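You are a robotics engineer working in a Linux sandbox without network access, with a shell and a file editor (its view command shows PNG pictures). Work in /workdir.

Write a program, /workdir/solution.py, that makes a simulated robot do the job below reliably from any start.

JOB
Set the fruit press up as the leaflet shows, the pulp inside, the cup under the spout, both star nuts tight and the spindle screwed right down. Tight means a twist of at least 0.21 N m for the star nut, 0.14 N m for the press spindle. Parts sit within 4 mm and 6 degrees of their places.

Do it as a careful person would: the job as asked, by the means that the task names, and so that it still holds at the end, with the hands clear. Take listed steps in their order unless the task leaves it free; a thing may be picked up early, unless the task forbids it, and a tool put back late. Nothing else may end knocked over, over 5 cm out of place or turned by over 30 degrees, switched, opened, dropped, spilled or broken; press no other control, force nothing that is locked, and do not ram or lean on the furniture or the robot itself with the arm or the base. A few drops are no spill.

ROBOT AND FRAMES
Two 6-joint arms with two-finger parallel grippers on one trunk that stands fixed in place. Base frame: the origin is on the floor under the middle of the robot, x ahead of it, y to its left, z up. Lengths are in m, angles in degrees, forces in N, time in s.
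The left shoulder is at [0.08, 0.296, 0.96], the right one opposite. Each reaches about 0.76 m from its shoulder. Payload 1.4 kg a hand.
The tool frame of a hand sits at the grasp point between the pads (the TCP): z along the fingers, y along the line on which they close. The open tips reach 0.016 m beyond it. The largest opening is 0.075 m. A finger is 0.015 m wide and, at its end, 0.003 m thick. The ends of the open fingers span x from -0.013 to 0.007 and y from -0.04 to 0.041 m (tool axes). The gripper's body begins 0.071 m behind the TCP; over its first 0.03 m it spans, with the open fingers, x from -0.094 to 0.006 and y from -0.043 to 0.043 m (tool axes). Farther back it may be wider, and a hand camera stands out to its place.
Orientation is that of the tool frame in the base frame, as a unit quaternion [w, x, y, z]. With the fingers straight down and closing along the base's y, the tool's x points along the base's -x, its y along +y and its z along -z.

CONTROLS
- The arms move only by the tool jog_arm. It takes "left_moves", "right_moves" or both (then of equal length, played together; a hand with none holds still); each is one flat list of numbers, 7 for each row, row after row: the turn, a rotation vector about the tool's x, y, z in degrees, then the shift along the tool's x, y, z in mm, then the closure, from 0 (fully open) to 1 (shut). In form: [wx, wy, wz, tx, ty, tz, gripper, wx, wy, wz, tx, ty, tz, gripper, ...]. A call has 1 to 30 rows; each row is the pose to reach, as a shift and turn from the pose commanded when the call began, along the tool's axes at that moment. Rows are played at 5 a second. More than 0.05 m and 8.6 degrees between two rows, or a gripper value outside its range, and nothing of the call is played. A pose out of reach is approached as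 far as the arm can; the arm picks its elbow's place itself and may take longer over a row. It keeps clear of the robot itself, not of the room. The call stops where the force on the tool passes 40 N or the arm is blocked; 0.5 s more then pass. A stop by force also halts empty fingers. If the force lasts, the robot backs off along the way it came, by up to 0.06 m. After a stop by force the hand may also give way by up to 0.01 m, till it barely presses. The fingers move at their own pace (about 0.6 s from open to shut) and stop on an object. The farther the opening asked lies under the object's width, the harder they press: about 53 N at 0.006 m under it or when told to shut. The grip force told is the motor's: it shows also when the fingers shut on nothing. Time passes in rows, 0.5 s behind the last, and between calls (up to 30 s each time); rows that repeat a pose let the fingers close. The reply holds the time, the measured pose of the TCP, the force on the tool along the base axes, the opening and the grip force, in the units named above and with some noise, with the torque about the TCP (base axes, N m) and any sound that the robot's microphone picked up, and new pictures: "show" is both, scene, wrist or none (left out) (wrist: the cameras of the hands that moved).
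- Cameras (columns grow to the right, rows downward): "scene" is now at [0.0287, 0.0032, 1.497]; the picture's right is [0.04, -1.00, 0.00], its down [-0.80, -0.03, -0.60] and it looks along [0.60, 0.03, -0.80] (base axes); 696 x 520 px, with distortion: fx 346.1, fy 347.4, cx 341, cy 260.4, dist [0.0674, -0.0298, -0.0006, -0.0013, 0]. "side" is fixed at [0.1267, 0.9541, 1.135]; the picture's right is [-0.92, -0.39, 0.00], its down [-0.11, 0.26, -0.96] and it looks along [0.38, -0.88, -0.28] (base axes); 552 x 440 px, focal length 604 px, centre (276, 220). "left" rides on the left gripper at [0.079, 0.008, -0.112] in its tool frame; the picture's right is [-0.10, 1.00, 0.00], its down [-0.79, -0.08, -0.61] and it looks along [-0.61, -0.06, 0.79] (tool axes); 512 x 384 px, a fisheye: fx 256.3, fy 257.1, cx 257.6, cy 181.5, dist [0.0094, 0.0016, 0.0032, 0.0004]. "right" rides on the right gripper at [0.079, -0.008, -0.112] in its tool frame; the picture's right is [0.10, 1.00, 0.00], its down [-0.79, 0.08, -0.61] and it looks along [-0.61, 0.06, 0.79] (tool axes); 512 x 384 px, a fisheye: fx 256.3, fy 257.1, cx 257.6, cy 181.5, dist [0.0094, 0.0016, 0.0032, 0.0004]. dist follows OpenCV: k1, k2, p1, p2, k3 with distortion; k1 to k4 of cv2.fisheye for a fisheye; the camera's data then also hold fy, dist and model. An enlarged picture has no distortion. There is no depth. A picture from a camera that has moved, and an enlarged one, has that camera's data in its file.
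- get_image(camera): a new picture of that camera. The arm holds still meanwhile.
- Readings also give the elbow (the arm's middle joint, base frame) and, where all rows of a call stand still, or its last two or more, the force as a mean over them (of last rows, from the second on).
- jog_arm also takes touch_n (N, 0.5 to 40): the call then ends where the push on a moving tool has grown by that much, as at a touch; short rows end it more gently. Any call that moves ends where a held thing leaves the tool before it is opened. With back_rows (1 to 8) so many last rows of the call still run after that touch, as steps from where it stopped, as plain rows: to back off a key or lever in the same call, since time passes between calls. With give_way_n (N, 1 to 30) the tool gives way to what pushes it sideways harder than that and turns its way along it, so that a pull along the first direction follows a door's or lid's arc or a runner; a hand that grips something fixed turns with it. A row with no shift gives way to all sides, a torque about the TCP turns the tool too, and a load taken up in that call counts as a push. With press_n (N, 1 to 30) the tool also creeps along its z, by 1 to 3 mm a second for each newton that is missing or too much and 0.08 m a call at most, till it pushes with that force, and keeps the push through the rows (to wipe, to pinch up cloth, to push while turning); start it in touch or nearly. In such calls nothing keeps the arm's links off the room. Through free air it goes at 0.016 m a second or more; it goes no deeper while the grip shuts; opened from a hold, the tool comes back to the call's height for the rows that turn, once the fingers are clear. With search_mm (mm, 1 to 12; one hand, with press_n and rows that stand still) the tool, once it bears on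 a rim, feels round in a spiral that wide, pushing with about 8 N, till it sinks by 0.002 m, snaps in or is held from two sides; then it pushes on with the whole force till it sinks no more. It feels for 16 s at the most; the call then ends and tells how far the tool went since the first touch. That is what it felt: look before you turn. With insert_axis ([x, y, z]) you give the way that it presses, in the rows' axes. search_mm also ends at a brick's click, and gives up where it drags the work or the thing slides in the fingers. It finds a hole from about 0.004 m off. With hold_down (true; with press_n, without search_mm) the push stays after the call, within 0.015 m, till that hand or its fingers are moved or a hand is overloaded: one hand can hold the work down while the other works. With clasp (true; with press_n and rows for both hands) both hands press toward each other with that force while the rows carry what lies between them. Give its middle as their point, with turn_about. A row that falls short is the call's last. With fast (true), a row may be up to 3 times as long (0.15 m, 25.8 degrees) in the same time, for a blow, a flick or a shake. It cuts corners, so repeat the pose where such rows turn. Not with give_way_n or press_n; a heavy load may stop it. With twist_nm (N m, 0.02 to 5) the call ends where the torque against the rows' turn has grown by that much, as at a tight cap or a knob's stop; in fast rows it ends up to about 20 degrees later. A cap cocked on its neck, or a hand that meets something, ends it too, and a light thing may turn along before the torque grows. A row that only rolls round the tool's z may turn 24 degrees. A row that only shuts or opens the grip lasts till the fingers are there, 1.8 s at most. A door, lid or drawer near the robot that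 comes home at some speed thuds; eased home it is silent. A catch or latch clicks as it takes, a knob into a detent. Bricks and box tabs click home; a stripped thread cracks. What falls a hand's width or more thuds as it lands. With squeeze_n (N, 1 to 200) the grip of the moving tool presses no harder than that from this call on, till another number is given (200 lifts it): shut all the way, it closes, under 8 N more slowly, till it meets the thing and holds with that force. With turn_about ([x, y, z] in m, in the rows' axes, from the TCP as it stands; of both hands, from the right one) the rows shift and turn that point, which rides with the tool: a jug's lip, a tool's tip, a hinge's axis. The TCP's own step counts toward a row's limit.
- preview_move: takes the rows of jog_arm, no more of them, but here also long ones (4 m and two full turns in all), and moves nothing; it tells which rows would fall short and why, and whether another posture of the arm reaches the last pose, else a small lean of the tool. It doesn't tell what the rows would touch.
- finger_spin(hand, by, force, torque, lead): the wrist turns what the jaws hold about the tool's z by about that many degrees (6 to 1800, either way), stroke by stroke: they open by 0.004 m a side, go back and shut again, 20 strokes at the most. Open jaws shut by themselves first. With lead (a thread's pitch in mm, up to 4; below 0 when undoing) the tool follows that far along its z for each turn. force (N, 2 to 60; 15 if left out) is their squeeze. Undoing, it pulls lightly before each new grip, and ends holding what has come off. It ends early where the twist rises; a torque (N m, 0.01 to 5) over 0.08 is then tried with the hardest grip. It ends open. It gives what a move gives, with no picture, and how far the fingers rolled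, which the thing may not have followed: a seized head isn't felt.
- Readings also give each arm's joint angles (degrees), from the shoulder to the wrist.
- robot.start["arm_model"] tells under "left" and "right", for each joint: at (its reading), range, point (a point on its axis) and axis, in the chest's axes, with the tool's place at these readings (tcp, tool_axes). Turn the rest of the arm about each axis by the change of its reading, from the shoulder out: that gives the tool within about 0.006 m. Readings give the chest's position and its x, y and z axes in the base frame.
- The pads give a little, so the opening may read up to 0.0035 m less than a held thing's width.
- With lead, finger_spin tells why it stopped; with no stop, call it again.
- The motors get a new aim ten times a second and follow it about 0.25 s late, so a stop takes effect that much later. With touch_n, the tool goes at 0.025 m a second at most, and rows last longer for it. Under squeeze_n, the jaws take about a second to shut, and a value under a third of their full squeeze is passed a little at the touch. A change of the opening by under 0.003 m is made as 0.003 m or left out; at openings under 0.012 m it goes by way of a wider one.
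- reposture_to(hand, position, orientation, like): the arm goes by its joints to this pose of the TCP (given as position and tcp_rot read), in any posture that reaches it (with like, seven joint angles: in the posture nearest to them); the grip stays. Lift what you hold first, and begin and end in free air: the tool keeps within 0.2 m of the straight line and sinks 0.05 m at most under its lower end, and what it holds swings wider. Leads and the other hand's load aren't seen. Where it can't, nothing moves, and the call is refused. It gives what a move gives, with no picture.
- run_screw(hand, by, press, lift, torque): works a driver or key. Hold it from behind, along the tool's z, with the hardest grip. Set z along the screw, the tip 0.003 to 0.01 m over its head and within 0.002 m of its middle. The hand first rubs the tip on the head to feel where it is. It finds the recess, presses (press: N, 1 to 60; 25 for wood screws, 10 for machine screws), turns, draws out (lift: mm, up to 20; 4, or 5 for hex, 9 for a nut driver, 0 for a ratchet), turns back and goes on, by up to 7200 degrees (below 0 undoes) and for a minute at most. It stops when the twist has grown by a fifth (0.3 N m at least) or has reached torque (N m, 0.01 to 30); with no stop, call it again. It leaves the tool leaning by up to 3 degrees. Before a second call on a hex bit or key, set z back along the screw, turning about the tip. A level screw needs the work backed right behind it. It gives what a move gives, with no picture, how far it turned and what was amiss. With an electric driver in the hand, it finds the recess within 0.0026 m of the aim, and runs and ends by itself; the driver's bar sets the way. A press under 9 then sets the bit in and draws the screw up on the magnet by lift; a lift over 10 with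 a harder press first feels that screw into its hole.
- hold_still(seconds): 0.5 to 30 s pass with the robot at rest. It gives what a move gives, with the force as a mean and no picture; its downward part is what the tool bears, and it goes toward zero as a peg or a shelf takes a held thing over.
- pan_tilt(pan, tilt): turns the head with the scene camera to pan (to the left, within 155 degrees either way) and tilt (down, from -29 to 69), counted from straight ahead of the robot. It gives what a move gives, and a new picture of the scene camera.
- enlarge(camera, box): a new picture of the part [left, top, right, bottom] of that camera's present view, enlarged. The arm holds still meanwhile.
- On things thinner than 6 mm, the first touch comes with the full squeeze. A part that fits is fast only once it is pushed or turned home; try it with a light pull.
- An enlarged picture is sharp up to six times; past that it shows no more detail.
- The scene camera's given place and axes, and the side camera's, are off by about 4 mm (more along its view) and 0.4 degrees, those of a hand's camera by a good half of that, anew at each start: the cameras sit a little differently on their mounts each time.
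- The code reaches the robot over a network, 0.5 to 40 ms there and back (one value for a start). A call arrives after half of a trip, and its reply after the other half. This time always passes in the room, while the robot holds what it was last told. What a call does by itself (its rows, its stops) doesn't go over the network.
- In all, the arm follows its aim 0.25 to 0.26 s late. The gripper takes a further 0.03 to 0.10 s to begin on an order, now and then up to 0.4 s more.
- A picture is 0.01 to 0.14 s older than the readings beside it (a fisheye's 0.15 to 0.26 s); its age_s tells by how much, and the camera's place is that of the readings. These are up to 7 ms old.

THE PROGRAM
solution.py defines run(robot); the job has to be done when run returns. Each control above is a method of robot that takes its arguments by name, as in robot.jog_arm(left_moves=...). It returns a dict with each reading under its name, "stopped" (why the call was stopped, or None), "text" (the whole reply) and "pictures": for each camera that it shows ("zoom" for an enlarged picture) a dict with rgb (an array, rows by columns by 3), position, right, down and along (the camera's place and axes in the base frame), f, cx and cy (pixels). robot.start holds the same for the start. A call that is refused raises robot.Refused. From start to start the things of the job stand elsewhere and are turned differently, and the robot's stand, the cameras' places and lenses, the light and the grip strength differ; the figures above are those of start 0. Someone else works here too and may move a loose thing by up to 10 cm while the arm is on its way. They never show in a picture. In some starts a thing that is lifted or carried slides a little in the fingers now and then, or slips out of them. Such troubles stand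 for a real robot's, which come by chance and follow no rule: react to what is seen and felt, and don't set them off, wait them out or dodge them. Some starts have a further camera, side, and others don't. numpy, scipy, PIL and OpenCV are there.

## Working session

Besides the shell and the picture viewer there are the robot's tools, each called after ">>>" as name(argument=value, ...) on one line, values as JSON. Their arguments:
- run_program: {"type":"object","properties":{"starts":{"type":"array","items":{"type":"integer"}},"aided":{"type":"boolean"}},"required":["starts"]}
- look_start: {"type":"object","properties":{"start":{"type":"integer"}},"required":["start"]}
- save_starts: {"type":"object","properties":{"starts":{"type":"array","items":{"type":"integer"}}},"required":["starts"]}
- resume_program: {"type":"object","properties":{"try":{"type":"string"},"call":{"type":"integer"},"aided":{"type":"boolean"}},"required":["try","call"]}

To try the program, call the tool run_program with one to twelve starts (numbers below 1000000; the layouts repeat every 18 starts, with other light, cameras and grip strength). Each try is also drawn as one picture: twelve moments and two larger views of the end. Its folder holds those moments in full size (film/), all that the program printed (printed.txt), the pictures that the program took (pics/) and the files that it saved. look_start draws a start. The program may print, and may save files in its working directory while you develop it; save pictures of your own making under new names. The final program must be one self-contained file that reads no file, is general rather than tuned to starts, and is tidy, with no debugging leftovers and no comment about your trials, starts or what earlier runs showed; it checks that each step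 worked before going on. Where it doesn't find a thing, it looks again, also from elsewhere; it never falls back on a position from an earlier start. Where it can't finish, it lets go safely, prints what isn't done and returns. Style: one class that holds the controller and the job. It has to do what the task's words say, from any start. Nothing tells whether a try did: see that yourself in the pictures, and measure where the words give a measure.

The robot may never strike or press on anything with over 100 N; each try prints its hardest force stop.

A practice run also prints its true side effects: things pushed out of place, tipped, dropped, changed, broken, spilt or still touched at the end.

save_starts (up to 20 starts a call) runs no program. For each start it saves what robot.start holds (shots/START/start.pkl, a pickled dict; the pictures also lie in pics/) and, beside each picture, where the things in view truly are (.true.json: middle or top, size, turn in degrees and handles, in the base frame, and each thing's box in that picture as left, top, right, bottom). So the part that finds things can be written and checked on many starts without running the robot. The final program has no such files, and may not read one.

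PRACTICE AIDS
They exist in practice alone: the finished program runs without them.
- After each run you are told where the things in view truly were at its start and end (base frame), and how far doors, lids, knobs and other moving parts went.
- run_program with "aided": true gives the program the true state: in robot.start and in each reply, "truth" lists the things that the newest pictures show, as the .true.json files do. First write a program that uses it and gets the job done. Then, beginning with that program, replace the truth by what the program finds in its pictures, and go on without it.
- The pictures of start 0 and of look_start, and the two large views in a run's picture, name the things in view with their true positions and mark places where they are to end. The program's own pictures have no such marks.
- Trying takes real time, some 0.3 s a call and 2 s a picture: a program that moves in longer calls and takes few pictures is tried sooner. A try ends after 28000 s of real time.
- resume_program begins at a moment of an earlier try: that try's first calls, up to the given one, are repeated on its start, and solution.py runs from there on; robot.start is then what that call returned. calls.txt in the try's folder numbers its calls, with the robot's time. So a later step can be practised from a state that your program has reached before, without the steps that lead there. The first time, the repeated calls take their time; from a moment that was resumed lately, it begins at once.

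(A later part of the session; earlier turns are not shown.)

```bash
cd /workdir; cat src/g_see.py src/h_plan.py
```

```text
    # ------------------------------------------------------------ seeing

    def picture(self, camera, P=None):
        """A new picture of the camera, enlarged on the points P if there are any."""
        lens = self.lens[camera]
        if camera in HANDS:
            self.come_to_rest(camera)
        if P is None:
            return self.locate_camera(camera, dict(self.robot.get_image(camera=camera)["pictures"][camera]))
        now = dict(lens, q=self.q.get(camera), lash_side=self.lash_side.get(camera))
        U, size = pixels(dict(lens, frame=self.camera_at(now, self.cal)), P), np.array(lens["rgb"].shape[1::-1])
        low, high = U.min(0).clip(0, size), U.max(0).clip(0, size)
        box = np.clip(max((high - low) / (1, 1 if camera in HANDS else 0.75)) + 16, 100, 300) * np.array([1, 0.75])
        corner = np.clip((low + high - box) / 2, 0, size - box)
        reply = self.robot.enlarge(camera=camera, box=[int(v) for v in (*corner, *(corner + box))])
        return self.locate_camera(camera, dict(reply["pictures"]["zoom"]))

    def bounds(self, name, T=None, margin=0.0):
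        """Points that span a thing, with a margin."""
        P = self.shape_of(name)["edges"][:, :3]
        return apply(self.place[name] if T is None else T, P + margin * unit(P - P.mean(0)))

    def blockers(self, pic, *names):
        """What may hide the things named in a picture."""
        out = [(self.shape_of(n)["solids"], T, -0.5 * MM) for n, T in self.place.items() if n not in names and n != "leaflet"]
        if pic["camera"] == "scene":
            out.append(([PLATFORM], np.eye(4), -4 * MM))
        else:
            h = pic["camera"]
            out.append((hand_solids(self.gap(h)), self.tool(h), -1.5 * MM))
            if self.carried(h) and self.held["name"] not in names:
                out.append((self.shape_of(self.held["name"])["solids"], self.tool(h) @ self.held["grip"], -2 * MM))
        return out

    def viewpoints(self, h, point, reach=(0.26, 0.36), skip=()):
        """Clear postures from which the hand's camera has the point in view, at a distance within reach."""
        n, yaw = 400, heading(point - self.shoulder[h])
        frames = []
        for turn, tilt, roll, angle, d in self.random.uniform((-110, -10, -20, 14, reach[0]), (110, 45, 20, 24, reach[1]), (n, 5)):
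            sight = self.camera_place[h] + d * spun(1, -angle)[:3, 2]
            frames.append(hand_frame(point, yaw + turn, tilt) @ spun(0, roll) @ frame(-sight))
        Q, frames = self.joints_at(h, frames), np.array(frames)
        good = np.flatnonzero(self.room_in_joints(h, Q) > 8)
        good = good[self.clearance(h, Q[good], FULL_OPENING, carried=self.carried(h)) >= 0.029] if len(good) else good
        blockers = [(self.shape_of(name)["solids"], T, -5 * MM) for name, T in self.place.items() if name not in skip]
        return Q[[i for i in good if not skip or unblocked(point[None], apply(frames[i], self.camera_place[h]), blockers)[0]]]

    def calibrate(self, h):
        """Looks at the base from postures that differ as much as they can."""
        if h in self.calibrated:
            return
        self.park(HANDS[h == "left"])
        middle = apply(self.place["base"], [0.02, 0, 0.05])
        Q = self.viewpoints(h, middle)
        weights = np.array([3, 1.5, 1, 1.5, 1.5, 0.6])
        visited, seen = [], 0
        for _ in range(10):
            if seen == 6 or not len(Q):
                break
            apart = [np.linalg.norm((Q - q) * weights, axis=1) for q in visited]
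            visited.append(Q[np.argmax(np.min(apart, 0)) if visited else np.argmin(np.abs(Q - Q.mean(0)).sum(1))])
            self.go(h, visited[-1], 5)
            before = {name: inv(self.place["base"]) @ T for name, T in self.place.items()}
            seen += self.sight_base(self.picture(h, middle + around(0.125, 0)), 0.6)
            self.place = {name: self.place["base"] @ T for name, T in before.items()}
        if seen < 3:
            raise RuntimeError(f"the {h} hand's camera does not find the base")
        self.calibrated.add(h)

    def rests(self, name):
        """The ways in which a thing may lie on the table."""
        return RESTS.get(kind_of(name), [np.eye(4)])[:None if name in self.traces else 1]

    def whole(self, name):
        """The thing with which this one is measured."""
        return "rack" if name in self.racked else name

    def parts_of(self, name):
        """A thing with those others that are measured as one with it."""
        return (name, *{"rack": self.racked, "base": [n for n in ("hoop", "beam") if n in self.seated]}.get(name, ()))

    def model_of(self, name):
        if name == "rack":
            return rack_shape(self.racked.values())
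        return joined(self.shape_of(name), [(self.shape_of(n), self.seated[n]) for n in self.parts_of(name)[1:]])

    def overlaps(self, name, T):
        """Tells whether the thing at T would lie within another one."""
        for other, B in self.place.items():
            if other not in self.parts_of(name):
                for a, b, between in ((name, other, inv(B) @ T), (other, name, inv(T) @ B)):
                    P = np.vstack([np.zeros((0, 3))] + [P for _, P in self.shape_of(a)["inside"]])
                    if np.any(distance(self.shape_of(b)["solids"], apply(between, P)) < -3 * MM):
                        return True
        return False

    def search(self, pics, names, lenience=0.0, where=slice(None)):
        """Searches the free table in the pictures for the things named and notes their places; the best fits come first."""
        ground, found = self.ground[where] * [1, 1, 0] + self.table * UP, []
        for pic, name in itertools.product(pics, {kind_of(n): n for n in names}.values()):
            others = [(self.shape_of(n)["solids"], T, 0.0) for n, T in self.place.items()] + [([PLATFORM], np.eye(4), 0.0)]
            found += [(score, kind_of(name), T) for score, T in
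                      find_thing(pic, self.model_of(name), self.rests(name), ground, others, self.blockers(pic), self.random)]
        for score, kind, T in sorted(found, key=lambda f: -f[0]):
            name = next((n for n in names if kind_of(n) == kind and n not in self.place), None)
            if name and score >= BELIEF.get(kind, 1.15) - lenience and not self.overlaps(name, T):
                self.put(name, T)
        return all(name in self.place for name in names)

    def measure(self, pic, name, prior, covariance):
        return measured(pic, self.model_of(name), prior, covariance, self.blockers(pic, *self.parts_of(name)), self.random)

    def sight(self, pic, name, T, least=0.5):
        """Looks for a thing at T, then farther around, and notes where it is. Tells whether it was seen.

        Away from the press it can only have shifted and turned on the table.
        """
        on_press = norm((T - self.place["base"])[:2, 3]) < 0.12
        for mm, up, tilt, more in ((1.5, 2.5, 1.5, 0.0), (3, 7, 4, 0.15), (7, 10, 9, 0.25)):
            fit = self.measure(pic, name, T, doubt((mm, mm, up), (tilt, tilt, mm)) if on_press else doubt((2 * mm, 2 * mm, 1.5), (0.4, 0.4, mm)))
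            twin = any(kind_of(n) == kind_of(name) and norm((B - fit["frame"])[:3, 3]) < 0.014 for n, B in self.place.items() if n != name)
            if fit["share"] > least + max(more, SOFTNESS.get(name, 0)) and (not more or fit["merit"] > 0.6) and not twin:
                self.put(name, fit["frame"])
                return True
        return False

    def put(self, name, T):
        """Notes a thing's place, with what it holds."""
        if name == "base":
            self.put_base(T)
        self.place[name] = T
        if name == "rack":
            self.place.update({stave: T @ RACK_POCKETS[k] for stave, k in self.racked.items()})

    def forget(self, name):
        for part in self.parts_of(name):
            self.place.pop(part, None)
        self.racked.pop(name, None)
        self.seated.pop(name, None)

    def trace(self, name, T):
        """Notes a place at which to look first if the thing goes missing."""
        self.traces[name] = [T, *[B for B in self.traces.get(name, []) if norm((T - B)[:3, 3]) > 0.004][:2]]

    def overview(self, pan, tilt):
        reply = self.note(self.robot.pan_tilt(pan=pan, tilt=tilt))
        self.lens["scene"] = dict(reply["pictures"]["scene"], given=camera_frame(reply["pictures"]["scene"]))
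        return self.locate_camera("scene", self.lens["scene"])

    def tiles(self):
        """Enlarged pictures from the head of the table around the base."""
        middle = self.place["base"][:3, 3]
        return [self.picture("scene", middle + points(xs, [y - 0.2, y + 0.2], [0]))
                for xs in ((-0.25, 0.06), (-0.02, 0.36)) for y in (0.3, 0, -0.32)]

    def find_base(self):
        """Measures the press from the head, searching for it if it is not where it was. Gives the head's picture."""
        for view in HEAD_VIEWS:
            pic, place = self.overview(*view), dict(self.place)
            self.loosen_base(1.0, 0.5)
            seen = "base" in place and self.sight_base(self.picture("scene", self.bounds("base")), 0.5)
            if not seen:
                self.ground = table_top(pic, self.table) if "base" not in place else self.ground
                self.place = {name: T for name, T in place.items() if name not in ("base", *self.seated)}
                self.loosen_base(8.0, 4.0)
                seen = self.search([pic], ["base"]) and self.sight_base(self.picture("scene", self.bounds("base")), 0.5)
            if seen:
                pic["frame"] = self.camera_at(pic, self.cal)
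                return pic
            self.place = place
        raise RuntimeError("the press base is not to be seen")

    def survey(self):
        """Parks the arms and finds the things from the head."""
        for h in HANDS:
            self.play(h, self.joint_path(h, [self.joints(h), np.r_[self.joints(h)[0], PARK[h][1:]], PARK[h]]))
        pic = self.find_base()
        self.racked = {f"stave{k}": k for k in range(len(RACK_POCKETS))}
        pics = self.tiles()
        self.search([pic], ["rack", "beam"])
        self.search(pics, [n for n in LOOSE if n not in self.place and kind_of(n) not in ("nut", "spindle")])
        self.shapes["leaflet"] = leaflet_shape(pic, self.place["base"], self.blockers(pic))
        self.place["leaflet"] = flat(0, 0, self.table)
        self.search(pics, ["spindle"])
        self.search(pics, ["nut0", "nut1"])
        for name in [n for n in LOOSE if n not in self.place]:
            any(self.search([self.picture("scene", point + around(0.08, 0))], [name], 0.0, self.near(point, 0.04))
                for point in self.likely_spots(pics, name))

    def near(self, point, within):
        return np.linalg.norm((self.ground - point)[:, :2], axis=1) < within

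    def inspect(self, name, point, within):
        """Looks with a hand's camera for a thing near a point: at its traces there, and on the table."""
        for h in sorted(HANDS, key=lambda h: norm(point - self.shoulder[h])):
            Q = self.viewpoints(h, point + 0.02 * UP, (0.2, 0.3), [name])
            if len(Q):
                steepness = unit([apply(T, self.camera_place[h]) - point for T in self.tools_at(h, Q)])[:, 2]
                self.go(h, Q[np.argmax(steepness + 0.1 * self.random.random(len(Q)))], 5)
                pic = self.picture(h, point + np.vstack([around(within + 0.03, 0), around(within + 0.03, 0.04)]))
                return (any(self.sight(pic, name, T) for T in self.traces.get(name, []) if norm(T[:3, 3] - point) < within)
                        or self.search([pic], [name], 0.15, self.near(point, within)))
        return False

    def likely_spots(self, pics, name):
        """The points on the table, best first, where something in the pictures resembles the thing."""
        where = np.ones(len(self.ground), bool)
        for _ in range(3):
            if not self.search(pics, [name], 0.3, where):
                return
            point = np.r_[self.bounds(name).mean(0)[:2], self.table]
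            where &= ~self.near(point, 0.03)
            self.forget(name)
            yield point

    def find(self, name):
        """Looks for a thing with the hands: where it seems to be from the head, where it was, and where the head cannot see."""
        self.park(*HANDS)
        pic, traces, base = self.find_base(), self.traces.get(name, []), self.place["base"][:3, 3]
        likely = [T[:3, 3] for T in traces if self.sight(self.picture("scene", self.bounds(name, T, 0.02)), name, T, 0.6)]
        self.forget(name)
        unseen = [(0.22, y, self.table) for y in (0, 0.15, -0.15, 0.3, -0.3)] + [base + p for p in around(0.17, 0, n=6)]
        spots = itertools.chain(((point, 0.06) for point in itertools.chain(likely, self.likely_spots([*self.tiles(), pic], name))),
                                ((np.array(point), 0.11) for point in [T[:3, 3] for T in traces] * 2 + unseen))
        if not any(self.inspect(name, point, within) for point, within in spots):
            raise RuntimeError(f"the {name} is not to be found")

    # ------------------------------------------------------------ choosing grips

    def fallen(self, name):
        return kind_of(name) in FALLEN_GRIPS and name in self.place and lean(self.place[name]) > 45

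    def turnings(self, name):
        """The turns that make no difference to a thing."""
        ends = [np.eye(4), END_OVER_END] if kind_of(name) == "stave" and self.fallen(name) else [np.eye(4)]
        return np.array([end @ spun(2, a) for end in ends for a in np.arange(0, 360, self.shape_of(name)["period"] or 15)])

    def efforts(self, h, tools, openings, skip=(), grace=0.0):
        """How awkward each way is, from near limits and near things; infinite where it cannot be gone.

        tools holds the tool's frames as [way, stop], and openings the jaws' opening on each way; grace eases the margins.
        """
        Q = self.joints_at(h, tools)
        room = self.room_in_joints(h, Q).min(1) - 2 + grace
        clear = np.where(room > 0, NO_GAP, 0)
        for stop, opening in itertools.product(range(Q.shape[1]), set(openings)):
            ways = np.flatnonzero((clear > 0) & (openings == opening))
            if len(ways):
                clear[ways] = np.minimum(clear[ways], self.clearance(h, Q[ways, stop], opening, skip, fine=True) + 2 * grace * MM)
        return np.where(clear > 0, 3 / (room.clip(0) + 0.5) + 3 / (clear.clip(0) / MM + 0.5), np.inf)

    def holds(self, h, name, options, stops, skip=(), grace=0.0):
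        """For each grip the least effort of holding the thing at all the frames stops, and the turn that gives it."""
        turnings, poses = self.turnings(name), np.array([g["pose"] for g in options])
        tools = np.array(stops)[None, None] @ turnings[None, :, None] @ poses[:, None, None]
        openings = np.repeat([g["opening"] for g in options], len(turnings))
        effort = self.efforts(h, tools.reshape(-1, len(stops), 4, 4), openings, skip, grace).reshape(len(options), -1)
        return effort.min(1), turnings[effort.argmin(1)]

    def ways_to_take(self, h, name):
        """The grips with which the hand can take the thing from where it is."""
        T, options = self.place[name], (FALLEN_GRIPS if self.fallen(name) else GRIPS)[kind_of(name)]
        effort, turn = self.holds(h, name, options, [T, raised(T, HOVER / 2), raised(T, HOVER)])
        return [{"name": name, "hand": h, "grip": g, "take": t, "effort": e + g["cost"] + self.staleness(name, h, g)}
                for g, e, t in zip(options, effort, turn) if e < np.inf]

    def staleness(self, name, h, grip):
        """What speaks against a grip because the thing has been taken much like that before."""
        return sum(0.6 * max(0.0, 1 - norm(rotvec(inv(grip["pose"]) @ pose)) / 0.5) for *before, pose in self.tried if before == [name, h])

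    def ways_to_put(self, h, name, target, options, grace=0.0):
        """For each grip the easiest way to put the thing in its place, or None."""
        best = [None] * len(options)
        for approach, drop in itertools.product(target["approaches"], target["drops"]) if options else ():
            corners = np.array([*approach, *{(x, 0, drop): x for x in (target["slide"], 0)}], float)
            stops = [self.beside(target, p) for p in (*corners[::-1], *(corners[1:] + corners[:-1]) / 2)]
            effort, turn = self.holds(h, name, options, stops, [name], grace)
            for i, e in enumerate(effort + 0.06 * drop):
                if e < (best[i]["effort"] if best[i] else np.inf):
                    best[i] = {"effort": e, "put": turn[i], "approach": approach, "drop": drop}
        return best

    def way_to_put_held(self, target):
        grip = {"pose": inv(self.held["grip"]), "opening": self.held["opening"]}
        return self.ways_to_put(self.held["hand"], self.held["name"], target, [grip], 1.5)[0]

    def target_frame(self, target):
        return target["pose"] if target.get("loose") else self.place["base"] @ target["pose"]

    def beside(self, target, offset):
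        """The target's frame shifted by so many millimetres: along its own axes on the press, along the room's on the table."""
        return shift(*offset) @ target["pose"] if target.get("loose") else self.target_frame(target) @ shift(*offset)

    def takes(self, *names):
        """For each hand the easiest way to take one of these like things with each grip."""
        ways = {h: sorted((way for name in names for way in self.ways_to_take(h, name)), key=lambda way: -way["effort"]) for h in HANDS}
        return {h: list({id(way["grip"]): way for way in ways[h]}.values()) for h in HANDS}

    def easiest(self, name, takes, target):
        """The easiest of the takes whose grip also puts the thing in its place, with the way to do so; or None."""
        plans = [{**take, **put, "effort": take["effort"] + put["effort"]} for h, ways in takes.items()
                 for take, put in zip(ways, self.ways_to_put(h, name, target, [way["grip"] for way in ways])) if put]
        return min(plans, key=lambda plan: plan["effort"], default=None)

    def free_slots(self):
        return [slot for slot in SLOTS if not any(np.allclose(slot["pose"], T) for T in self.seated.values())]

    def spots(self, name):
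        """Places where a thing can be set down for a while: free slots for a stave, and the free table away from its edges."""
        yield from self.free_slots() if kind_of(name) == "stave" else ()
        rim, body = cv2.convexHull(self.ground[:, :2].astype(np.float32)), self.bounds(name, self.rests(name)[0])
        room = 0.04 + np.linalg.norm((body - body.mean(0))[:, :2], axis=1).max()
        frames = (flat(x, y, self.table, yaw) @ frame(-body.mean(0) * [1, 1, 0])
                  for x, y, yaw in self.random.uniform((0.26, -0.48, 0), (0.56, 0.48, 360), (1500, 3))
                  if cv2.pointPolygonTest(rim, (x, y), True) > room)
        free = (T for T in frames if all(distance(self.shape_of(n)["solids"], apply(inv(B) @ T, body)).min() > 0.025
                                         for n, B in self.place.items() if n != name))
        for T in itertools.islice(free, 100):
            yield dict(seat(T @ self.rests(name)[0], 0, 2.5, from_above(HOVER)), loose=True)

    def choose(self, name, target):
        """The plan for a thing's next move and where that ends: at the target, or at a spot where it is gripped anew."""
        here, takes = self.place[name], self.takes(name)
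        plan = self.easiest(name, takes, target)
        best = (plan["effort"] if plan else np.inf, plan, target)
        for count, spot in enumerate(self.spots(name)):
            if best[0] < EASY + count / 5:
                break
            first = spot is not target and self.easiest(name, takes, spot)
            if first:
                self.place[name] = self.target_frame(spot)
                then = self.easiest(name, self.takes(name), target)
                self.place[name] = here
                best = min(best, ((first["effort"] + then["effort"]) * 0.7 + 2 if then else np.inf, first, spot), key=lambda b: b[0])
        if best[0] == np.inf:
            raise RuntimeError(f"no grip takes the {name} to its place")
        return best[1:]

    def slot_order(self):
        """The free slots in an order that leaves room for the fingers: worked out backward, the easiest one last."""
        slots, order, takes = self.free_slots(), [], self.takes(*self.racked)
        for h in HANDS:
            efforts = {id(way["grip"]): way["effort"] for way in takes[h]}
            takes[h] = [{"grip": g, "effort": min(3.0, efforts.get(id(g), 3.0))} for g in GRIPS["stave"]]
        self.place.update({f"stave{100 + k}": self.target_frame(slot) for k, slot in enumerate(slots)})

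        def effort(k):
            return (self.easiest(f"stave{100 + k}", takes, slots[k]) or {"effort": np.inf})["effort"]

        while len(order) < len(slots):
            order.append(min(set(range(len(slots))) - set(order), key=effort))
            del self.place[f"stave{100 + order[-1]}"]
        return [slots[k] for k in order[::-1]]
```

```bash
cd /workdir; cat dev.py; cat tmp/ed.py; cat tmp/ghost.py; cat tmp/mont.py; ls; ls tries | tail -30 2>/dev/null
```

```text
import os
os.environ['OPENBLAS_NUM_THREADS']='1'
import sys,pickle,time,faulthandler,traceback; sys.path.insert(0,'/workdir')
import press
from press import *
cv2.setNumThreads(1)
np.set_printoptions(suppress=True,linewidth=200,precision=2)
D=np.degrees; RAD=np.radians; U1=spread(1,1)
def watchdog(sec): faulthandler.dump_traceback_later(sec,exit=True,file=open('watchdog.txt','w'))
def slim(p): return {k:v for k,v in p.items() if not isinstance(k,tuple) and k!='colours'}
class Counting:
    def __init__(s,robot,n=0): s._r=robot; s.start=robot.start; s.Refused=robot.Refused; s.n=n; s.truth=None; s.base=None
    def __getattr__(s,k):
        f=getattr(s._r,k)
        def g(**kw):
            s.n+=1; r=f(**kw)
            if r.get('truth'): s.truth=r['truth']
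            return r
        return g
def seen_edges(pic,m,T,bl): return in_view(pic,facing_edges(pic,m,T),T,bl)
def f1(v): return ' '.join('%.1f'%x for x in np.ravel(v))
_bf=press.best_fit; SH=[0]
def _best(*a):
    r=_bf(*a); SH[0]=r['share']; return r
press.best_fit=_best
class Dev(FruitPress):
    """logs everything"""
    LOG=None; pics=[]
    def log(s,*a): print('[%d %.0fs]'%(s.robot.n,s.last['t']),*a,file=Dev.LOG)
    def picture(s,c,P=None):
        p=super().picture(c,P); p['n']=s.robot.n; return p
    def keep(s,pic,tag,model,T,prior,bl):
        E=seen_edges(pic,model,T,bl); pic.setdefault('marks',[]).append(pixels(pic,apply(T,E[:,:3])))
        im=pic['rgb'][:,:,::-1].copy()
        for U,c in zip(pic['marks'],[(255,255,0),(0,255,0),(255,0,255)]*5):
            for u in U-.5: cv2.circle(im,(int(u[0]*8),int(u[1]*8)),6,c,-1,cv2.LINE_AA,3)
        os.makedirs('fit',exist_ok=True); cv2.imwrite('fit/%04d.jpg'%pic.get('n',0),im)
        pickle.dump((slim(pic),tag,model,prior,T,bl),open('fit/%04d_%s.pkl'%(pic.get('n',0),tag),'wb'))
    def sight_base(s,pic,*a,**k):
        e,_=s.apparent_base(pic,s.cal); f0=pic['frame']; b0=s.place['base']; ok=super().sight_base(pic,*a,**k)
        s.log('  base',pic['camera'],ok,'share %.2f'%SH[0],'moved',f1(gap_to(e,f0@inv(pic['frame'])@s.place['base'])/U1),'| base',f1(gap_to(b0,s.place['base'])[[0,1,2,5]]/U1[[0,1,2,5]]))
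        s.keep(pic,'base',s.model_of('base'),s.place['base'],e,s.blockers(pic,*s.parts_of('base'))); return ok
    def measure(s,pic,name,prior,cov,*a,**k):
        f=super().measure(pic,name,prior,cov,*a,**k); T=f['frame']; s.log('  measure',name,'%.2f/%.2f'%(f['share'],f['merit']),f1(gap_to(prior,T)/U1))
        s.keep(pic,name,s.model_of(name),T,(prior,cov),s.blockers(pic,*s.parts_of(name))); return f
    def glide(s,h,T,*a,**k):
        pt=s.held['grip'] if s.held else np.eye(4); d=gap_to(s.tool(h),T); ok=super().glide(h,T,*a,**k)
        if k.get('rest',3): s.log('  glide',f1(d[:3]*1e3),'err',f1(gap_to(T@pt,s.tool(h)@pt)/U1),'F',f1(s.last[h+'_force']),s.last['stopped'] or '')
        return ok
    def settle(s,h,goal,tol,point=np.eye(4),*a,**k):
        n=s.robot.n; e=gap_to(goal,s.tool(h)@point)/U1; ok=super().settle(h,goal,tol,point,*a,**k); s.robot.n>n and s.log('  settle',ok,s.robot.n-n,f1(e),'->',f1(gap_to(goal,s.tool(h)@point)/U1)); return ok
    def close(s,h,sq):
        n=s.robot.n; g=super().close(h,sq); s.log('  close',s.robot.n-n,'gap %.1f'%g,s.last[h+'_grasp_force']); return g
    def note(s,r):
        if r.get('stopped') or 'ound' in r.get('text','').replace('round',''): s.log('  !!',r.get('stopped'),[l for l in r.get('text','').split('\n') if 'ound' in l][:2])
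        return super().note(r)
    def save(s,tag):
        d={k:v for k,v in s.__dict__.items() if k!='robot'}; d['lens']={c:slim(p) for c,p in s.lens.items()}
        os.makedirs('ck',exist_ok=True); pickle.dump((d,s.robot.n),open(f'ck/{tag}.pkl','wb')); s.log('CHECKPOINT',tag,'cpu %.0f'%time.process_time())
def boot(robot,cls,ck=None,sec=3000):
    watchdog(sec); Dev.LOG=open('log.txt','w',buffering=1)
    if not ck: return cls(Counting(robot))
    d,n=pickle.load(open('/workdir/runs/'+ck,'rb')); j=cls.__new__(cls); j.__dict__.update(d); j.robot=Counting(robot,n); j.shapes.update(SHAPES); j.__dict__.update({k:v for k,v in dict(traces={},tried=[],last_drop=None,adrift=set()).items() if k not in d}); return j
def tilt_of(g): return round(math.degrees(math.atan2(np.hypot(*g['pose'][:2,2]),-g['pose'][2,2])))
def say(p): return f"{p['hand']} tilt {tilt_of(p['grip'])} w {p['grip']['width']} drop {p['drop']} via {p['approach'][0]} effort {p['effort']:.1f}"
def _twist(s,h,name):
    M=FruitPress.twist(s,h,name)
    if getattr(s,'_tn',0)!=s.robot.n: s._tn=s.robot.n; s.log('  twist %.2f'%M,'yaw %.1f'%heading((inv(s.place[name])@s.tool(h))[:3,1]),'off',f1(apply(inv(s.place[name])@s.tool(h),PAD*MM)*1e3),'gap %.1f'%s.gap(h))
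    return M
Dev.twist=_twist
def _ss(s,h,name):
    z=FruitPress.sight_screw(s,h,name); s.log('  screw seen',z,'counted %.1f'%(s.seated[name][2,3]/MM)); return z
Dev.sight_screw=_ss
def _sw(s,name):
    r=FruitPress.sweep(s,name); s.log('sweep',name,r[0],tilt_of(r[1]),r[2]); return r
Dev.sweep=_sw
def _wrap(fn,fmt):
    def w(s,*a,**k):
        r=getattr(FruitPress,fn)(s,*a,**k); s.log(fmt(s,r,*a,**k)); return r
    setattr(Dev,fn,w)
def slotno(t): return next((f'slot{i}' for i,x in enumerate(SLOTS) if x is t),'spot' if t.get('loose') else 'seat')
_wrap('choose',lambda s,r,name,t:f"CHOOSE {name} -> {slotno(r[1])} {say(r[0])} at {f1(s.place[name][:2,3]*1e3)}")
_wrap('sits',lambda s,r,h,name,t:f"SITS {name} {r}")
_wrap('seen_inside',lambda s,r,*a:f"  seen_inside {r}")
_wrap('sight',lambda s,r,pic,name,*a:f"  sight {pic['camera']} {name} {r}")
_wrap('find',lambda s,r,name:f"FOUND {name} {f1(s.place[name][:3,3]*1e3)} lean {lean(s.place[name]):.0f}")
_wrap('survey',lambda s,r:"SURVEY "+' '.join(f"{n}({s.place[n][0,3]*1e3:.0f},{s.place[n][1,3]*1e3:.0f})" if n in s.place else n+'(??)' for n in ('base',*LOOSE))+f" yaw {heading(s.place['base'][:3,0]):.0f}")
def _print(*a):
    print(*a); e=sys.exc_info()[1]; print('PRINT',*a,traceback.format_exc()[-900:] if e and not isinstance(e,RuntimeError) else '',file=Dev.LOG)
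press.print=_print
def _persist(s,attempt,*a):
    if a and a[0] in s.seated and kind_of(a[0]) in THREADS and a[0] in getattr(s,'finished',()): return
    if attempt.__name__=='prepare' and s.calibrated==set(HANDS): return
    if a and a[0] in s.seated and kind_of(a[0]) not in THREADS: return
    FruitPress.persist(s,attempt,*a); s.finished=(*getattr(s,'finished',()),*a[:1]); s.save('%02d'%len(s.seated))
    if len(s.seated)>=getattr(s,'stop_at',99): raise KeyboardInterrupt
Dev.persist=_persist
def _fs(s):
    if 'spindle' not in s.seated: s.forget('spindle')
    s.persist(s.advance,'spindle',SEATS['spindle'])
Dev.fit_spindle=_fs
def _fst(s):
    if s.racked: FruitPress.fit_staves(s)
Dev.fit_staves=_fst
_wrap('inspect',lambda s,r,name,p,*a:f"inspect {name} {f1(p[:2]*1e3)} {r} "+(f1(s.place[name][:3,3]*1e3) if r else ''))
_wrap('fix_aim',lambda s,r,h:f'  fix_aim {s.adrift}')
def go_on(j,last=99):
    j.stop_at=last
    if not hasattr(j,'finished'): j.finished=tuple(j.seated)
    try: j.run(); j.log('END cpu %.0f'%time.process_time())
    except KeyboardInterrupt: j.log('STOP')
    except Exception as e: j.log('FAILED',traceback.format_exc()[-900:])
    try: j.overview(0,56); j.picture('scene',j.bounds('base',margin=.04))
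    except Exception: pass

TRUE={'stave':('stave',45),'strainer':('strainer',9),'parcel':('pulp',27),'hoop':('hoop',8),'plate':('plate',17),'beam':('beam',12)}
def versus(s,name,T,h):
    """estimate minus truth, relative to the base: along the camera's level line of sight, across it, up"""
    tr=s.robot.truth
    if not tr or kind_of(name) not in TRUE: return ''
    tr=tr['things'] if isinstance(tr,dict) else tr
    b=[t for t in tr if t['name']=='press base']; s.robot.base=b[0] if b else s.robot.base
    if not s.robot.base: return ''
    key,z=TRUE[kind_of(name)]; c=apply(T,[0,0,z*MM]); B=s.place['base']; off=np.array(s.robot.base['centre'])-apply(B,[.03,0,.0985])
    ts=[t for t in tr if key in t['name']]
    if not ts: return ''
    t=min(ts,key=lambda t:norm(np.array(t['centre'])-c)); e=(c+off-t['centre'])/MM; u=unit((c-apply(s.tool(h),s.camera_place[h]))*[1,1,0])
    return f"TRUTH {name} {f1([e@u,e@np.cross(UP,u),e[2]])} tilt {t['tilt']} est {lean(T):.1f} yaw {(heading(T[:3,0])-heading(B[:3,0])-t.get('yaw',0)+s.robot.base.get('yaw',0)+45)%90-45:.1f} off {f1(off/MM)}"
_wrap('measure_held',lambda s,r,pic:'  held '+f1(np.sqrt(np.diag(s.held['doubt']))/U1)+' '+versus(s,s.held['name'],s.held_frame(),s.held['hand']))
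_wrap('look_at',lambda s,r,h,name:'  looked '+versus(s,name,s.place[name],h))
_wrap('sits',lambda s,r,h,name,t:f"SITS {name} {r} "+(f1(gap_to(s.target_frame(t),s.place[name])[:3]/MM)+' target'+versus(s,name,s.target_frame(t),h)))
def _rest(s,h):
    n=s.robot.n; q=s.q[h]; FruitPress.come_to_rest(s,h)
    if s.robot.n>n+1: s.log('  rest',s.robot.n-n,f1(D(s.q[h]-q)),'q',f1(D(q)))
Dev.come_to_rest=_rest
def implied(s,h):
    """aim minus reading, by the motors' force"""
    J=jacobian(s.shoulder[h],s.q[h],s.read[h][:3,3]); return -(J[:3].T@s.last[h+'_force']+J[3:].T@s.last[h+'_ft_torque'])/JOINT_STIFFNESS
class Verbose(Dev):
    N=40
    def send(s,h,aims,path=(),**o):
        n=s.robot.n; ok=super().send(h,aims,path,**o); A=D(np.array(aims))
        s.log('   send',len(aims),{k:v for k,v in o.items()},'room %.1f'%joint_room(np.array(aims)).min(),'end %.1f'%joint_room(s.aim[h]),'| aim-q',f1(D(s.aim[h]-s.q[h])),'| implied',f1(D(implied(s,h))),'| q',f1(D(s.q[h])),'' if ok else s.last['text'][:300].replace('\n',' '))
        s.cnt=getattr(s,'cnt',0)+1
        if s.cnt>s.N: raise KeyboardInterrupt
        return ok
def _p(path):
    if '/' in path: return path
    return '/workdir/src/'+path+('' if path.endswith('.py') else '.py')
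def sub(path,a,b,count=1):
    path=_p(path)
    s=open(path).read(); assert a in s,(path,a); open(path,'w').write(s.replace(a,b,count))
def cut(path,a,b,new):
    path=_p(path)
    s=open(path).read(); i=s.index(a); k=s.index(b,i) if b else len(s); open(path,'w').write(s[:i]+new+s[k:])
import sys; sys.path.insert(0,'/workdir')
from dev import *
import dev
press.print=print
class Nothing:
    n=0; Refused=KeyError
class Ghost(FruitPress):
    """perfect execution, no vision"""
    V=True
    def log(s,*a):
        if s.V: print(*a)
    def send(s,h,aims,path=(),**o):
        if len(path): s.q[h]=path[-1]-s.cal[ZERO[h]]+s.cal[LASH[h]]*s.lash_side[h]; s.cal[DRIFT[h]]=0; s.rows=getattr(s,'rows',0)+len(aims)
        s.last[h+'_finger_gap']=(s.opening[h] or s._w)*MM
        return not o.get('twist_nm')
    def learn_lag(s,*a): pass
    def take(s,name,plan,stop): s._w=plan['grip']['width']; return super().take(name,plan,stop)
    def close(s,h,sq): s.opening[h]=0; s.last[h+'_finger_gap']=s._w*MM; return s._w
    def look_at(s,*a,**k): return True
    def look_in_hand(s,*a,**k): return True
    def barest_posture(s,h,goal): return FruitPress.barest_posture(s,h,goal)
    def sits(s,*a,**k): return True
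    def sight_screw(s,*a,**k): return None
    def sweep(s,name):
        r=super().sweep(name); s._w=r[1]['width']; s._t=0; s.log('sweep',name,r[0],tilt_of(r[1]),r[2]); return r
    def twist(s,*a): s._t+=.15; return s._t
    def find(s,name): raise RuntimeError('missing '+name)
    def fit_spindle(s): s.persist(s.advance,'spindle',SEATS['spindle'])
    def prepare(s): return True
    def persist(s,attempt,*a):
        for k in range(4):
            if attempt(*a): return
        raise RuntimeError('loop')
    def choose(s,name,t):
        t0=time.process_time(); r=super().choose(name,t); s.trail=getattr(s,'trail',[])+[(name,dev.slotno(r[1]),r[0],time.process_time()-t0)]
        s.log(f"CHOOSE {name} -> {dev.slotno(r[1])} {say(r[0])} at {f1(s.place[name][:2,3]*1e3)}"); return r
def load(ck,cls=Ghost):
    d,n=pickle.load(open('/workdir/runs/'+ck,'rb')); j=cls.__new__(cls); j.__dict__.update(d); j.robot=Nothing(); j.shapes.update(SHAPES); j.last=dict(j.last)
    j.__dict__.update({k:v for k,v in dict(traces={},last_drop=None,adrift=set()).items() if k not in d}); return j
def nearest(j,h,q,opening,carried=None):
    out={}; place=dict(j.place)
    for n in place: out[n]=j.clearance(h,q,opening,[m for m in place if m!=n],carried)[0]*1e3
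    out['none']=j.clearance(h,q,opening,list(place),carried)[0]*1e3
    return {k:round(float(v),1) for k,v in sorted(out.items(),key=lambda x:x[1])[:3]}
import sys,cv2,numpy as np,glob
# mont.py W NCOLS files...
W,nc=int(sys.argv[1]),int(sys.argv[2]); ims=[]
for f in sys.argv[3:]:
    im=cv2.imread(f); 
    if im is None: print('missing',f); continue
    im=cv2.resize(im,(W,int(W*.75)),interpolation=cv2.INTER_AREA); cv2.putText(im,f.split('/')[-3][-12:]+' '+f.split('/')[-1][:14],(3,14),0,.45,(0,0,255),1); ims.append(im)
H=ims[0].shape[0]; g=np.zeros((H*-(-len(ims)//nc),W*nc,3),np.uint8)
for k,i in enumerate(ims): g[k//nc*H:k//nc*H+H,k%nc*W:k%nc*W+W]=i
cv2.imwrite('/workdir/tmp/m.png',g)
__pycache__
build.sh
dev.py
dev2.py
devlib.py
old
pics
press.py
runs
shots
solution.py
src
start0
tmpls: cannot access 'tries': No such file or directory
```

```bash
cd /workdir; ls runs | tail -20; grep -h -A26 "CHOOSE beam" runs/035_start33/log.txt | cut -c1-260 | head -60
```

```text
027_start25
028_start25
029_start25
030_start31
031_start18
031_start25
031_start28
031_start31
031_start32
031_start33
031_start34
031_start35
031_start37
031_start38
031_start40
031_start42
032_start35
033_start35
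034_start40
035_start33
[582 1054s] CHOOSE beam -> seat right tilt 54 w 24 drop 0 via (0, 0, 44) effort 3.4 at 390.5 -309.0
[584 1066s]    send 51 {} room 10.1 end 14.5 | aim-q -0.1 0.6 0.7 -1.1 0.4 -0.5 | implied 0.3 1.0 0.9 3.5 0.4 -0.0 | q -12.6 8.8 159.7 -36.6 25.6 -21.7 
[586 1067s]   measure beam 0.83/0.83 4.1 -1.5 -0.6 0.0 0.1 1.0
[586 1067s]   looked 
[587 1069s]    send 9 {} room 15.4 end 17.3 | aim-q -0.4 0.6 -0.5 -1.2 0.7 -0.7 | implied -0.5 0.8 -0.1 1.0 -3.6 -1.6 | q -13.1 22.5 158.2 -48.9 26.7 -22.8 
[587 1069s]   glide 4.4 -0.9 -36.3 err 5.6 -2.4 2.5 -0.2 -0.6 -0.5 F -2.2 2.7 5.9 
[588 1071s]    send 5 {} room 16.9 end 16.9 | aim-q -0.4 -0.3 -0.1 0.8 0.8 -0.6 | implied -0.5 -0.1 -0.4 -0.8 -1.8 -0.6 | q -13.4 22.4 158.2 -47.1 27.8 -23.4 
[588 1071s]   settle True 1 5.6 -2.5 2.5 -0.2 -0.6 -0.5 -> 0.5 -0.6 -1.0 0.4 0.7 0.4
[589 1072s]    send 5 {} room 15.2 end 15.2 | aim-q 0.8 0.5 0.7 -0.2 -1.2 1.0 | implied 0.4 1.4 1.1 5.7 0.2 0.6 | q -13.2 25.6 159.1 -52.8 27.6 -23.1 
[589 1072s]   glide -0.5 0.7 -7.1 err 1.6 -1.1 1.7 0.1 -0.8 0.2 F 0.8 -1.9 5.8 
[590 1074s]    send 5 {} room 16.1 end 16.1 | aim-q 0.6 -0.3 -0.1 1.5 -1.1 0.8 | implied 0.2 -0.5 -0.7 -2.7 0.9 0.6 | q -13.0 25.6 159.1 -52.7 27.6 -23.0 
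[591 1075s]    send 5 {} room 16.1 end 16.1 | aim-q -0.0 -0.3 -0.1 1.8 0.0 -0.7 | implied 0.3 -0.8 -0.5 -2.8 1.7 0.1 | q -13.0 25.5 159.1 -52.8 27.5 -23.1 
[592 1077s]    send 5 {} room 16.1 end 16.1 | aim-q 0.1 -0.3 -0.2 1.9 -0.1 -0.9 | implied 0.1 -0.7 -0.3 -2.3 1.2 0.2 | q -13.0 25.5 159.1 -52.7 27.5 -23.1 
[592 1077s]   settle True 3 1.6 -1.1 1.8 0.1 -0.8 0.2 -> 1.5 -0.1 1.9 0.1 -0.8 0.3
[593 1079s]    send 2 {'squeeze_n': 40} room 16.1 end 16.1 | aim-q 0.1 -0.3 -0.1 1.8 -0.2 -0.7 | implied 0.1 -0.0 -0.1 -0.3 -0.6 -0.6 | q -13.0 25.5 159.1 -52.6 27.6 -23.3 
[593 1079s]   close 1 gap 23.4 34.5
[594 1081s]    send 6 {} room 15.2 end 18.0 | aim-q 0.0 -1.6 -1.4 -0.7 0.3 -0.1 | implied -0.1 -1.8 -1.5 -6.6 1.4 0.2 | q -13.1 9.6 158.4 -35.3 27.6 -23.3 
[595 1084s]    send 11 {} room 19.0 end 33.7 | aim-q 0.6 0.2 -1.2 -1.5 -0.4 0.8 | implied 0.0 -1.0 -2.4 -9.2 -0.6 -0.2 | q -9.1 12.5 142.5 -21.2 24.7 -21.1 
[597 1085s]   measure beam 0.75/0.74 -0.2 -0.2 0.5 0.0 -0.3 -0.2
[597 1085s]   measure beam 0.75/0.75 -0.5 -0.3 0.6 0.0 -0.3 -0.4
[597 1085s]   held 0.7 0.9 1.1 0.6 1.0 0.5 
[599 1093s]    send 34 {} room 18.7 end 18.7 | aim-q 0.3 0.2 -1.1 -4.3 -0.5 0.5 | implied 0.0 -2.6 -3.7 -25.0 -0.1 0.4 | q 28.1 52.9 41.8 34.3 -1.5 -0.1 
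[603 1097s]   rest 4 -0.0 0.1 -0.2 0.0 0.1 0.0 q 28.1 52.9 41.8 34.3 -1.5 -0.1
[604 1097s]   base right True share 0.58 moved 0.4 0.6 0.5 0.0 -0.0 0.0 | base 0.1 0.3 0.2 0.0
[604 1097s]   measure beam 0.75/0.74 -0.2 -0.2 -0.0 -0.0 -0.1 -0.1
[604 1097s]   measure beam 0.74/0.73 -0.4 -0.3 0.0 -0.1 -0.3 -0.3
[604 1097s]   held 0.6 0.8 0.9 0.6 0.9 0.5 
```

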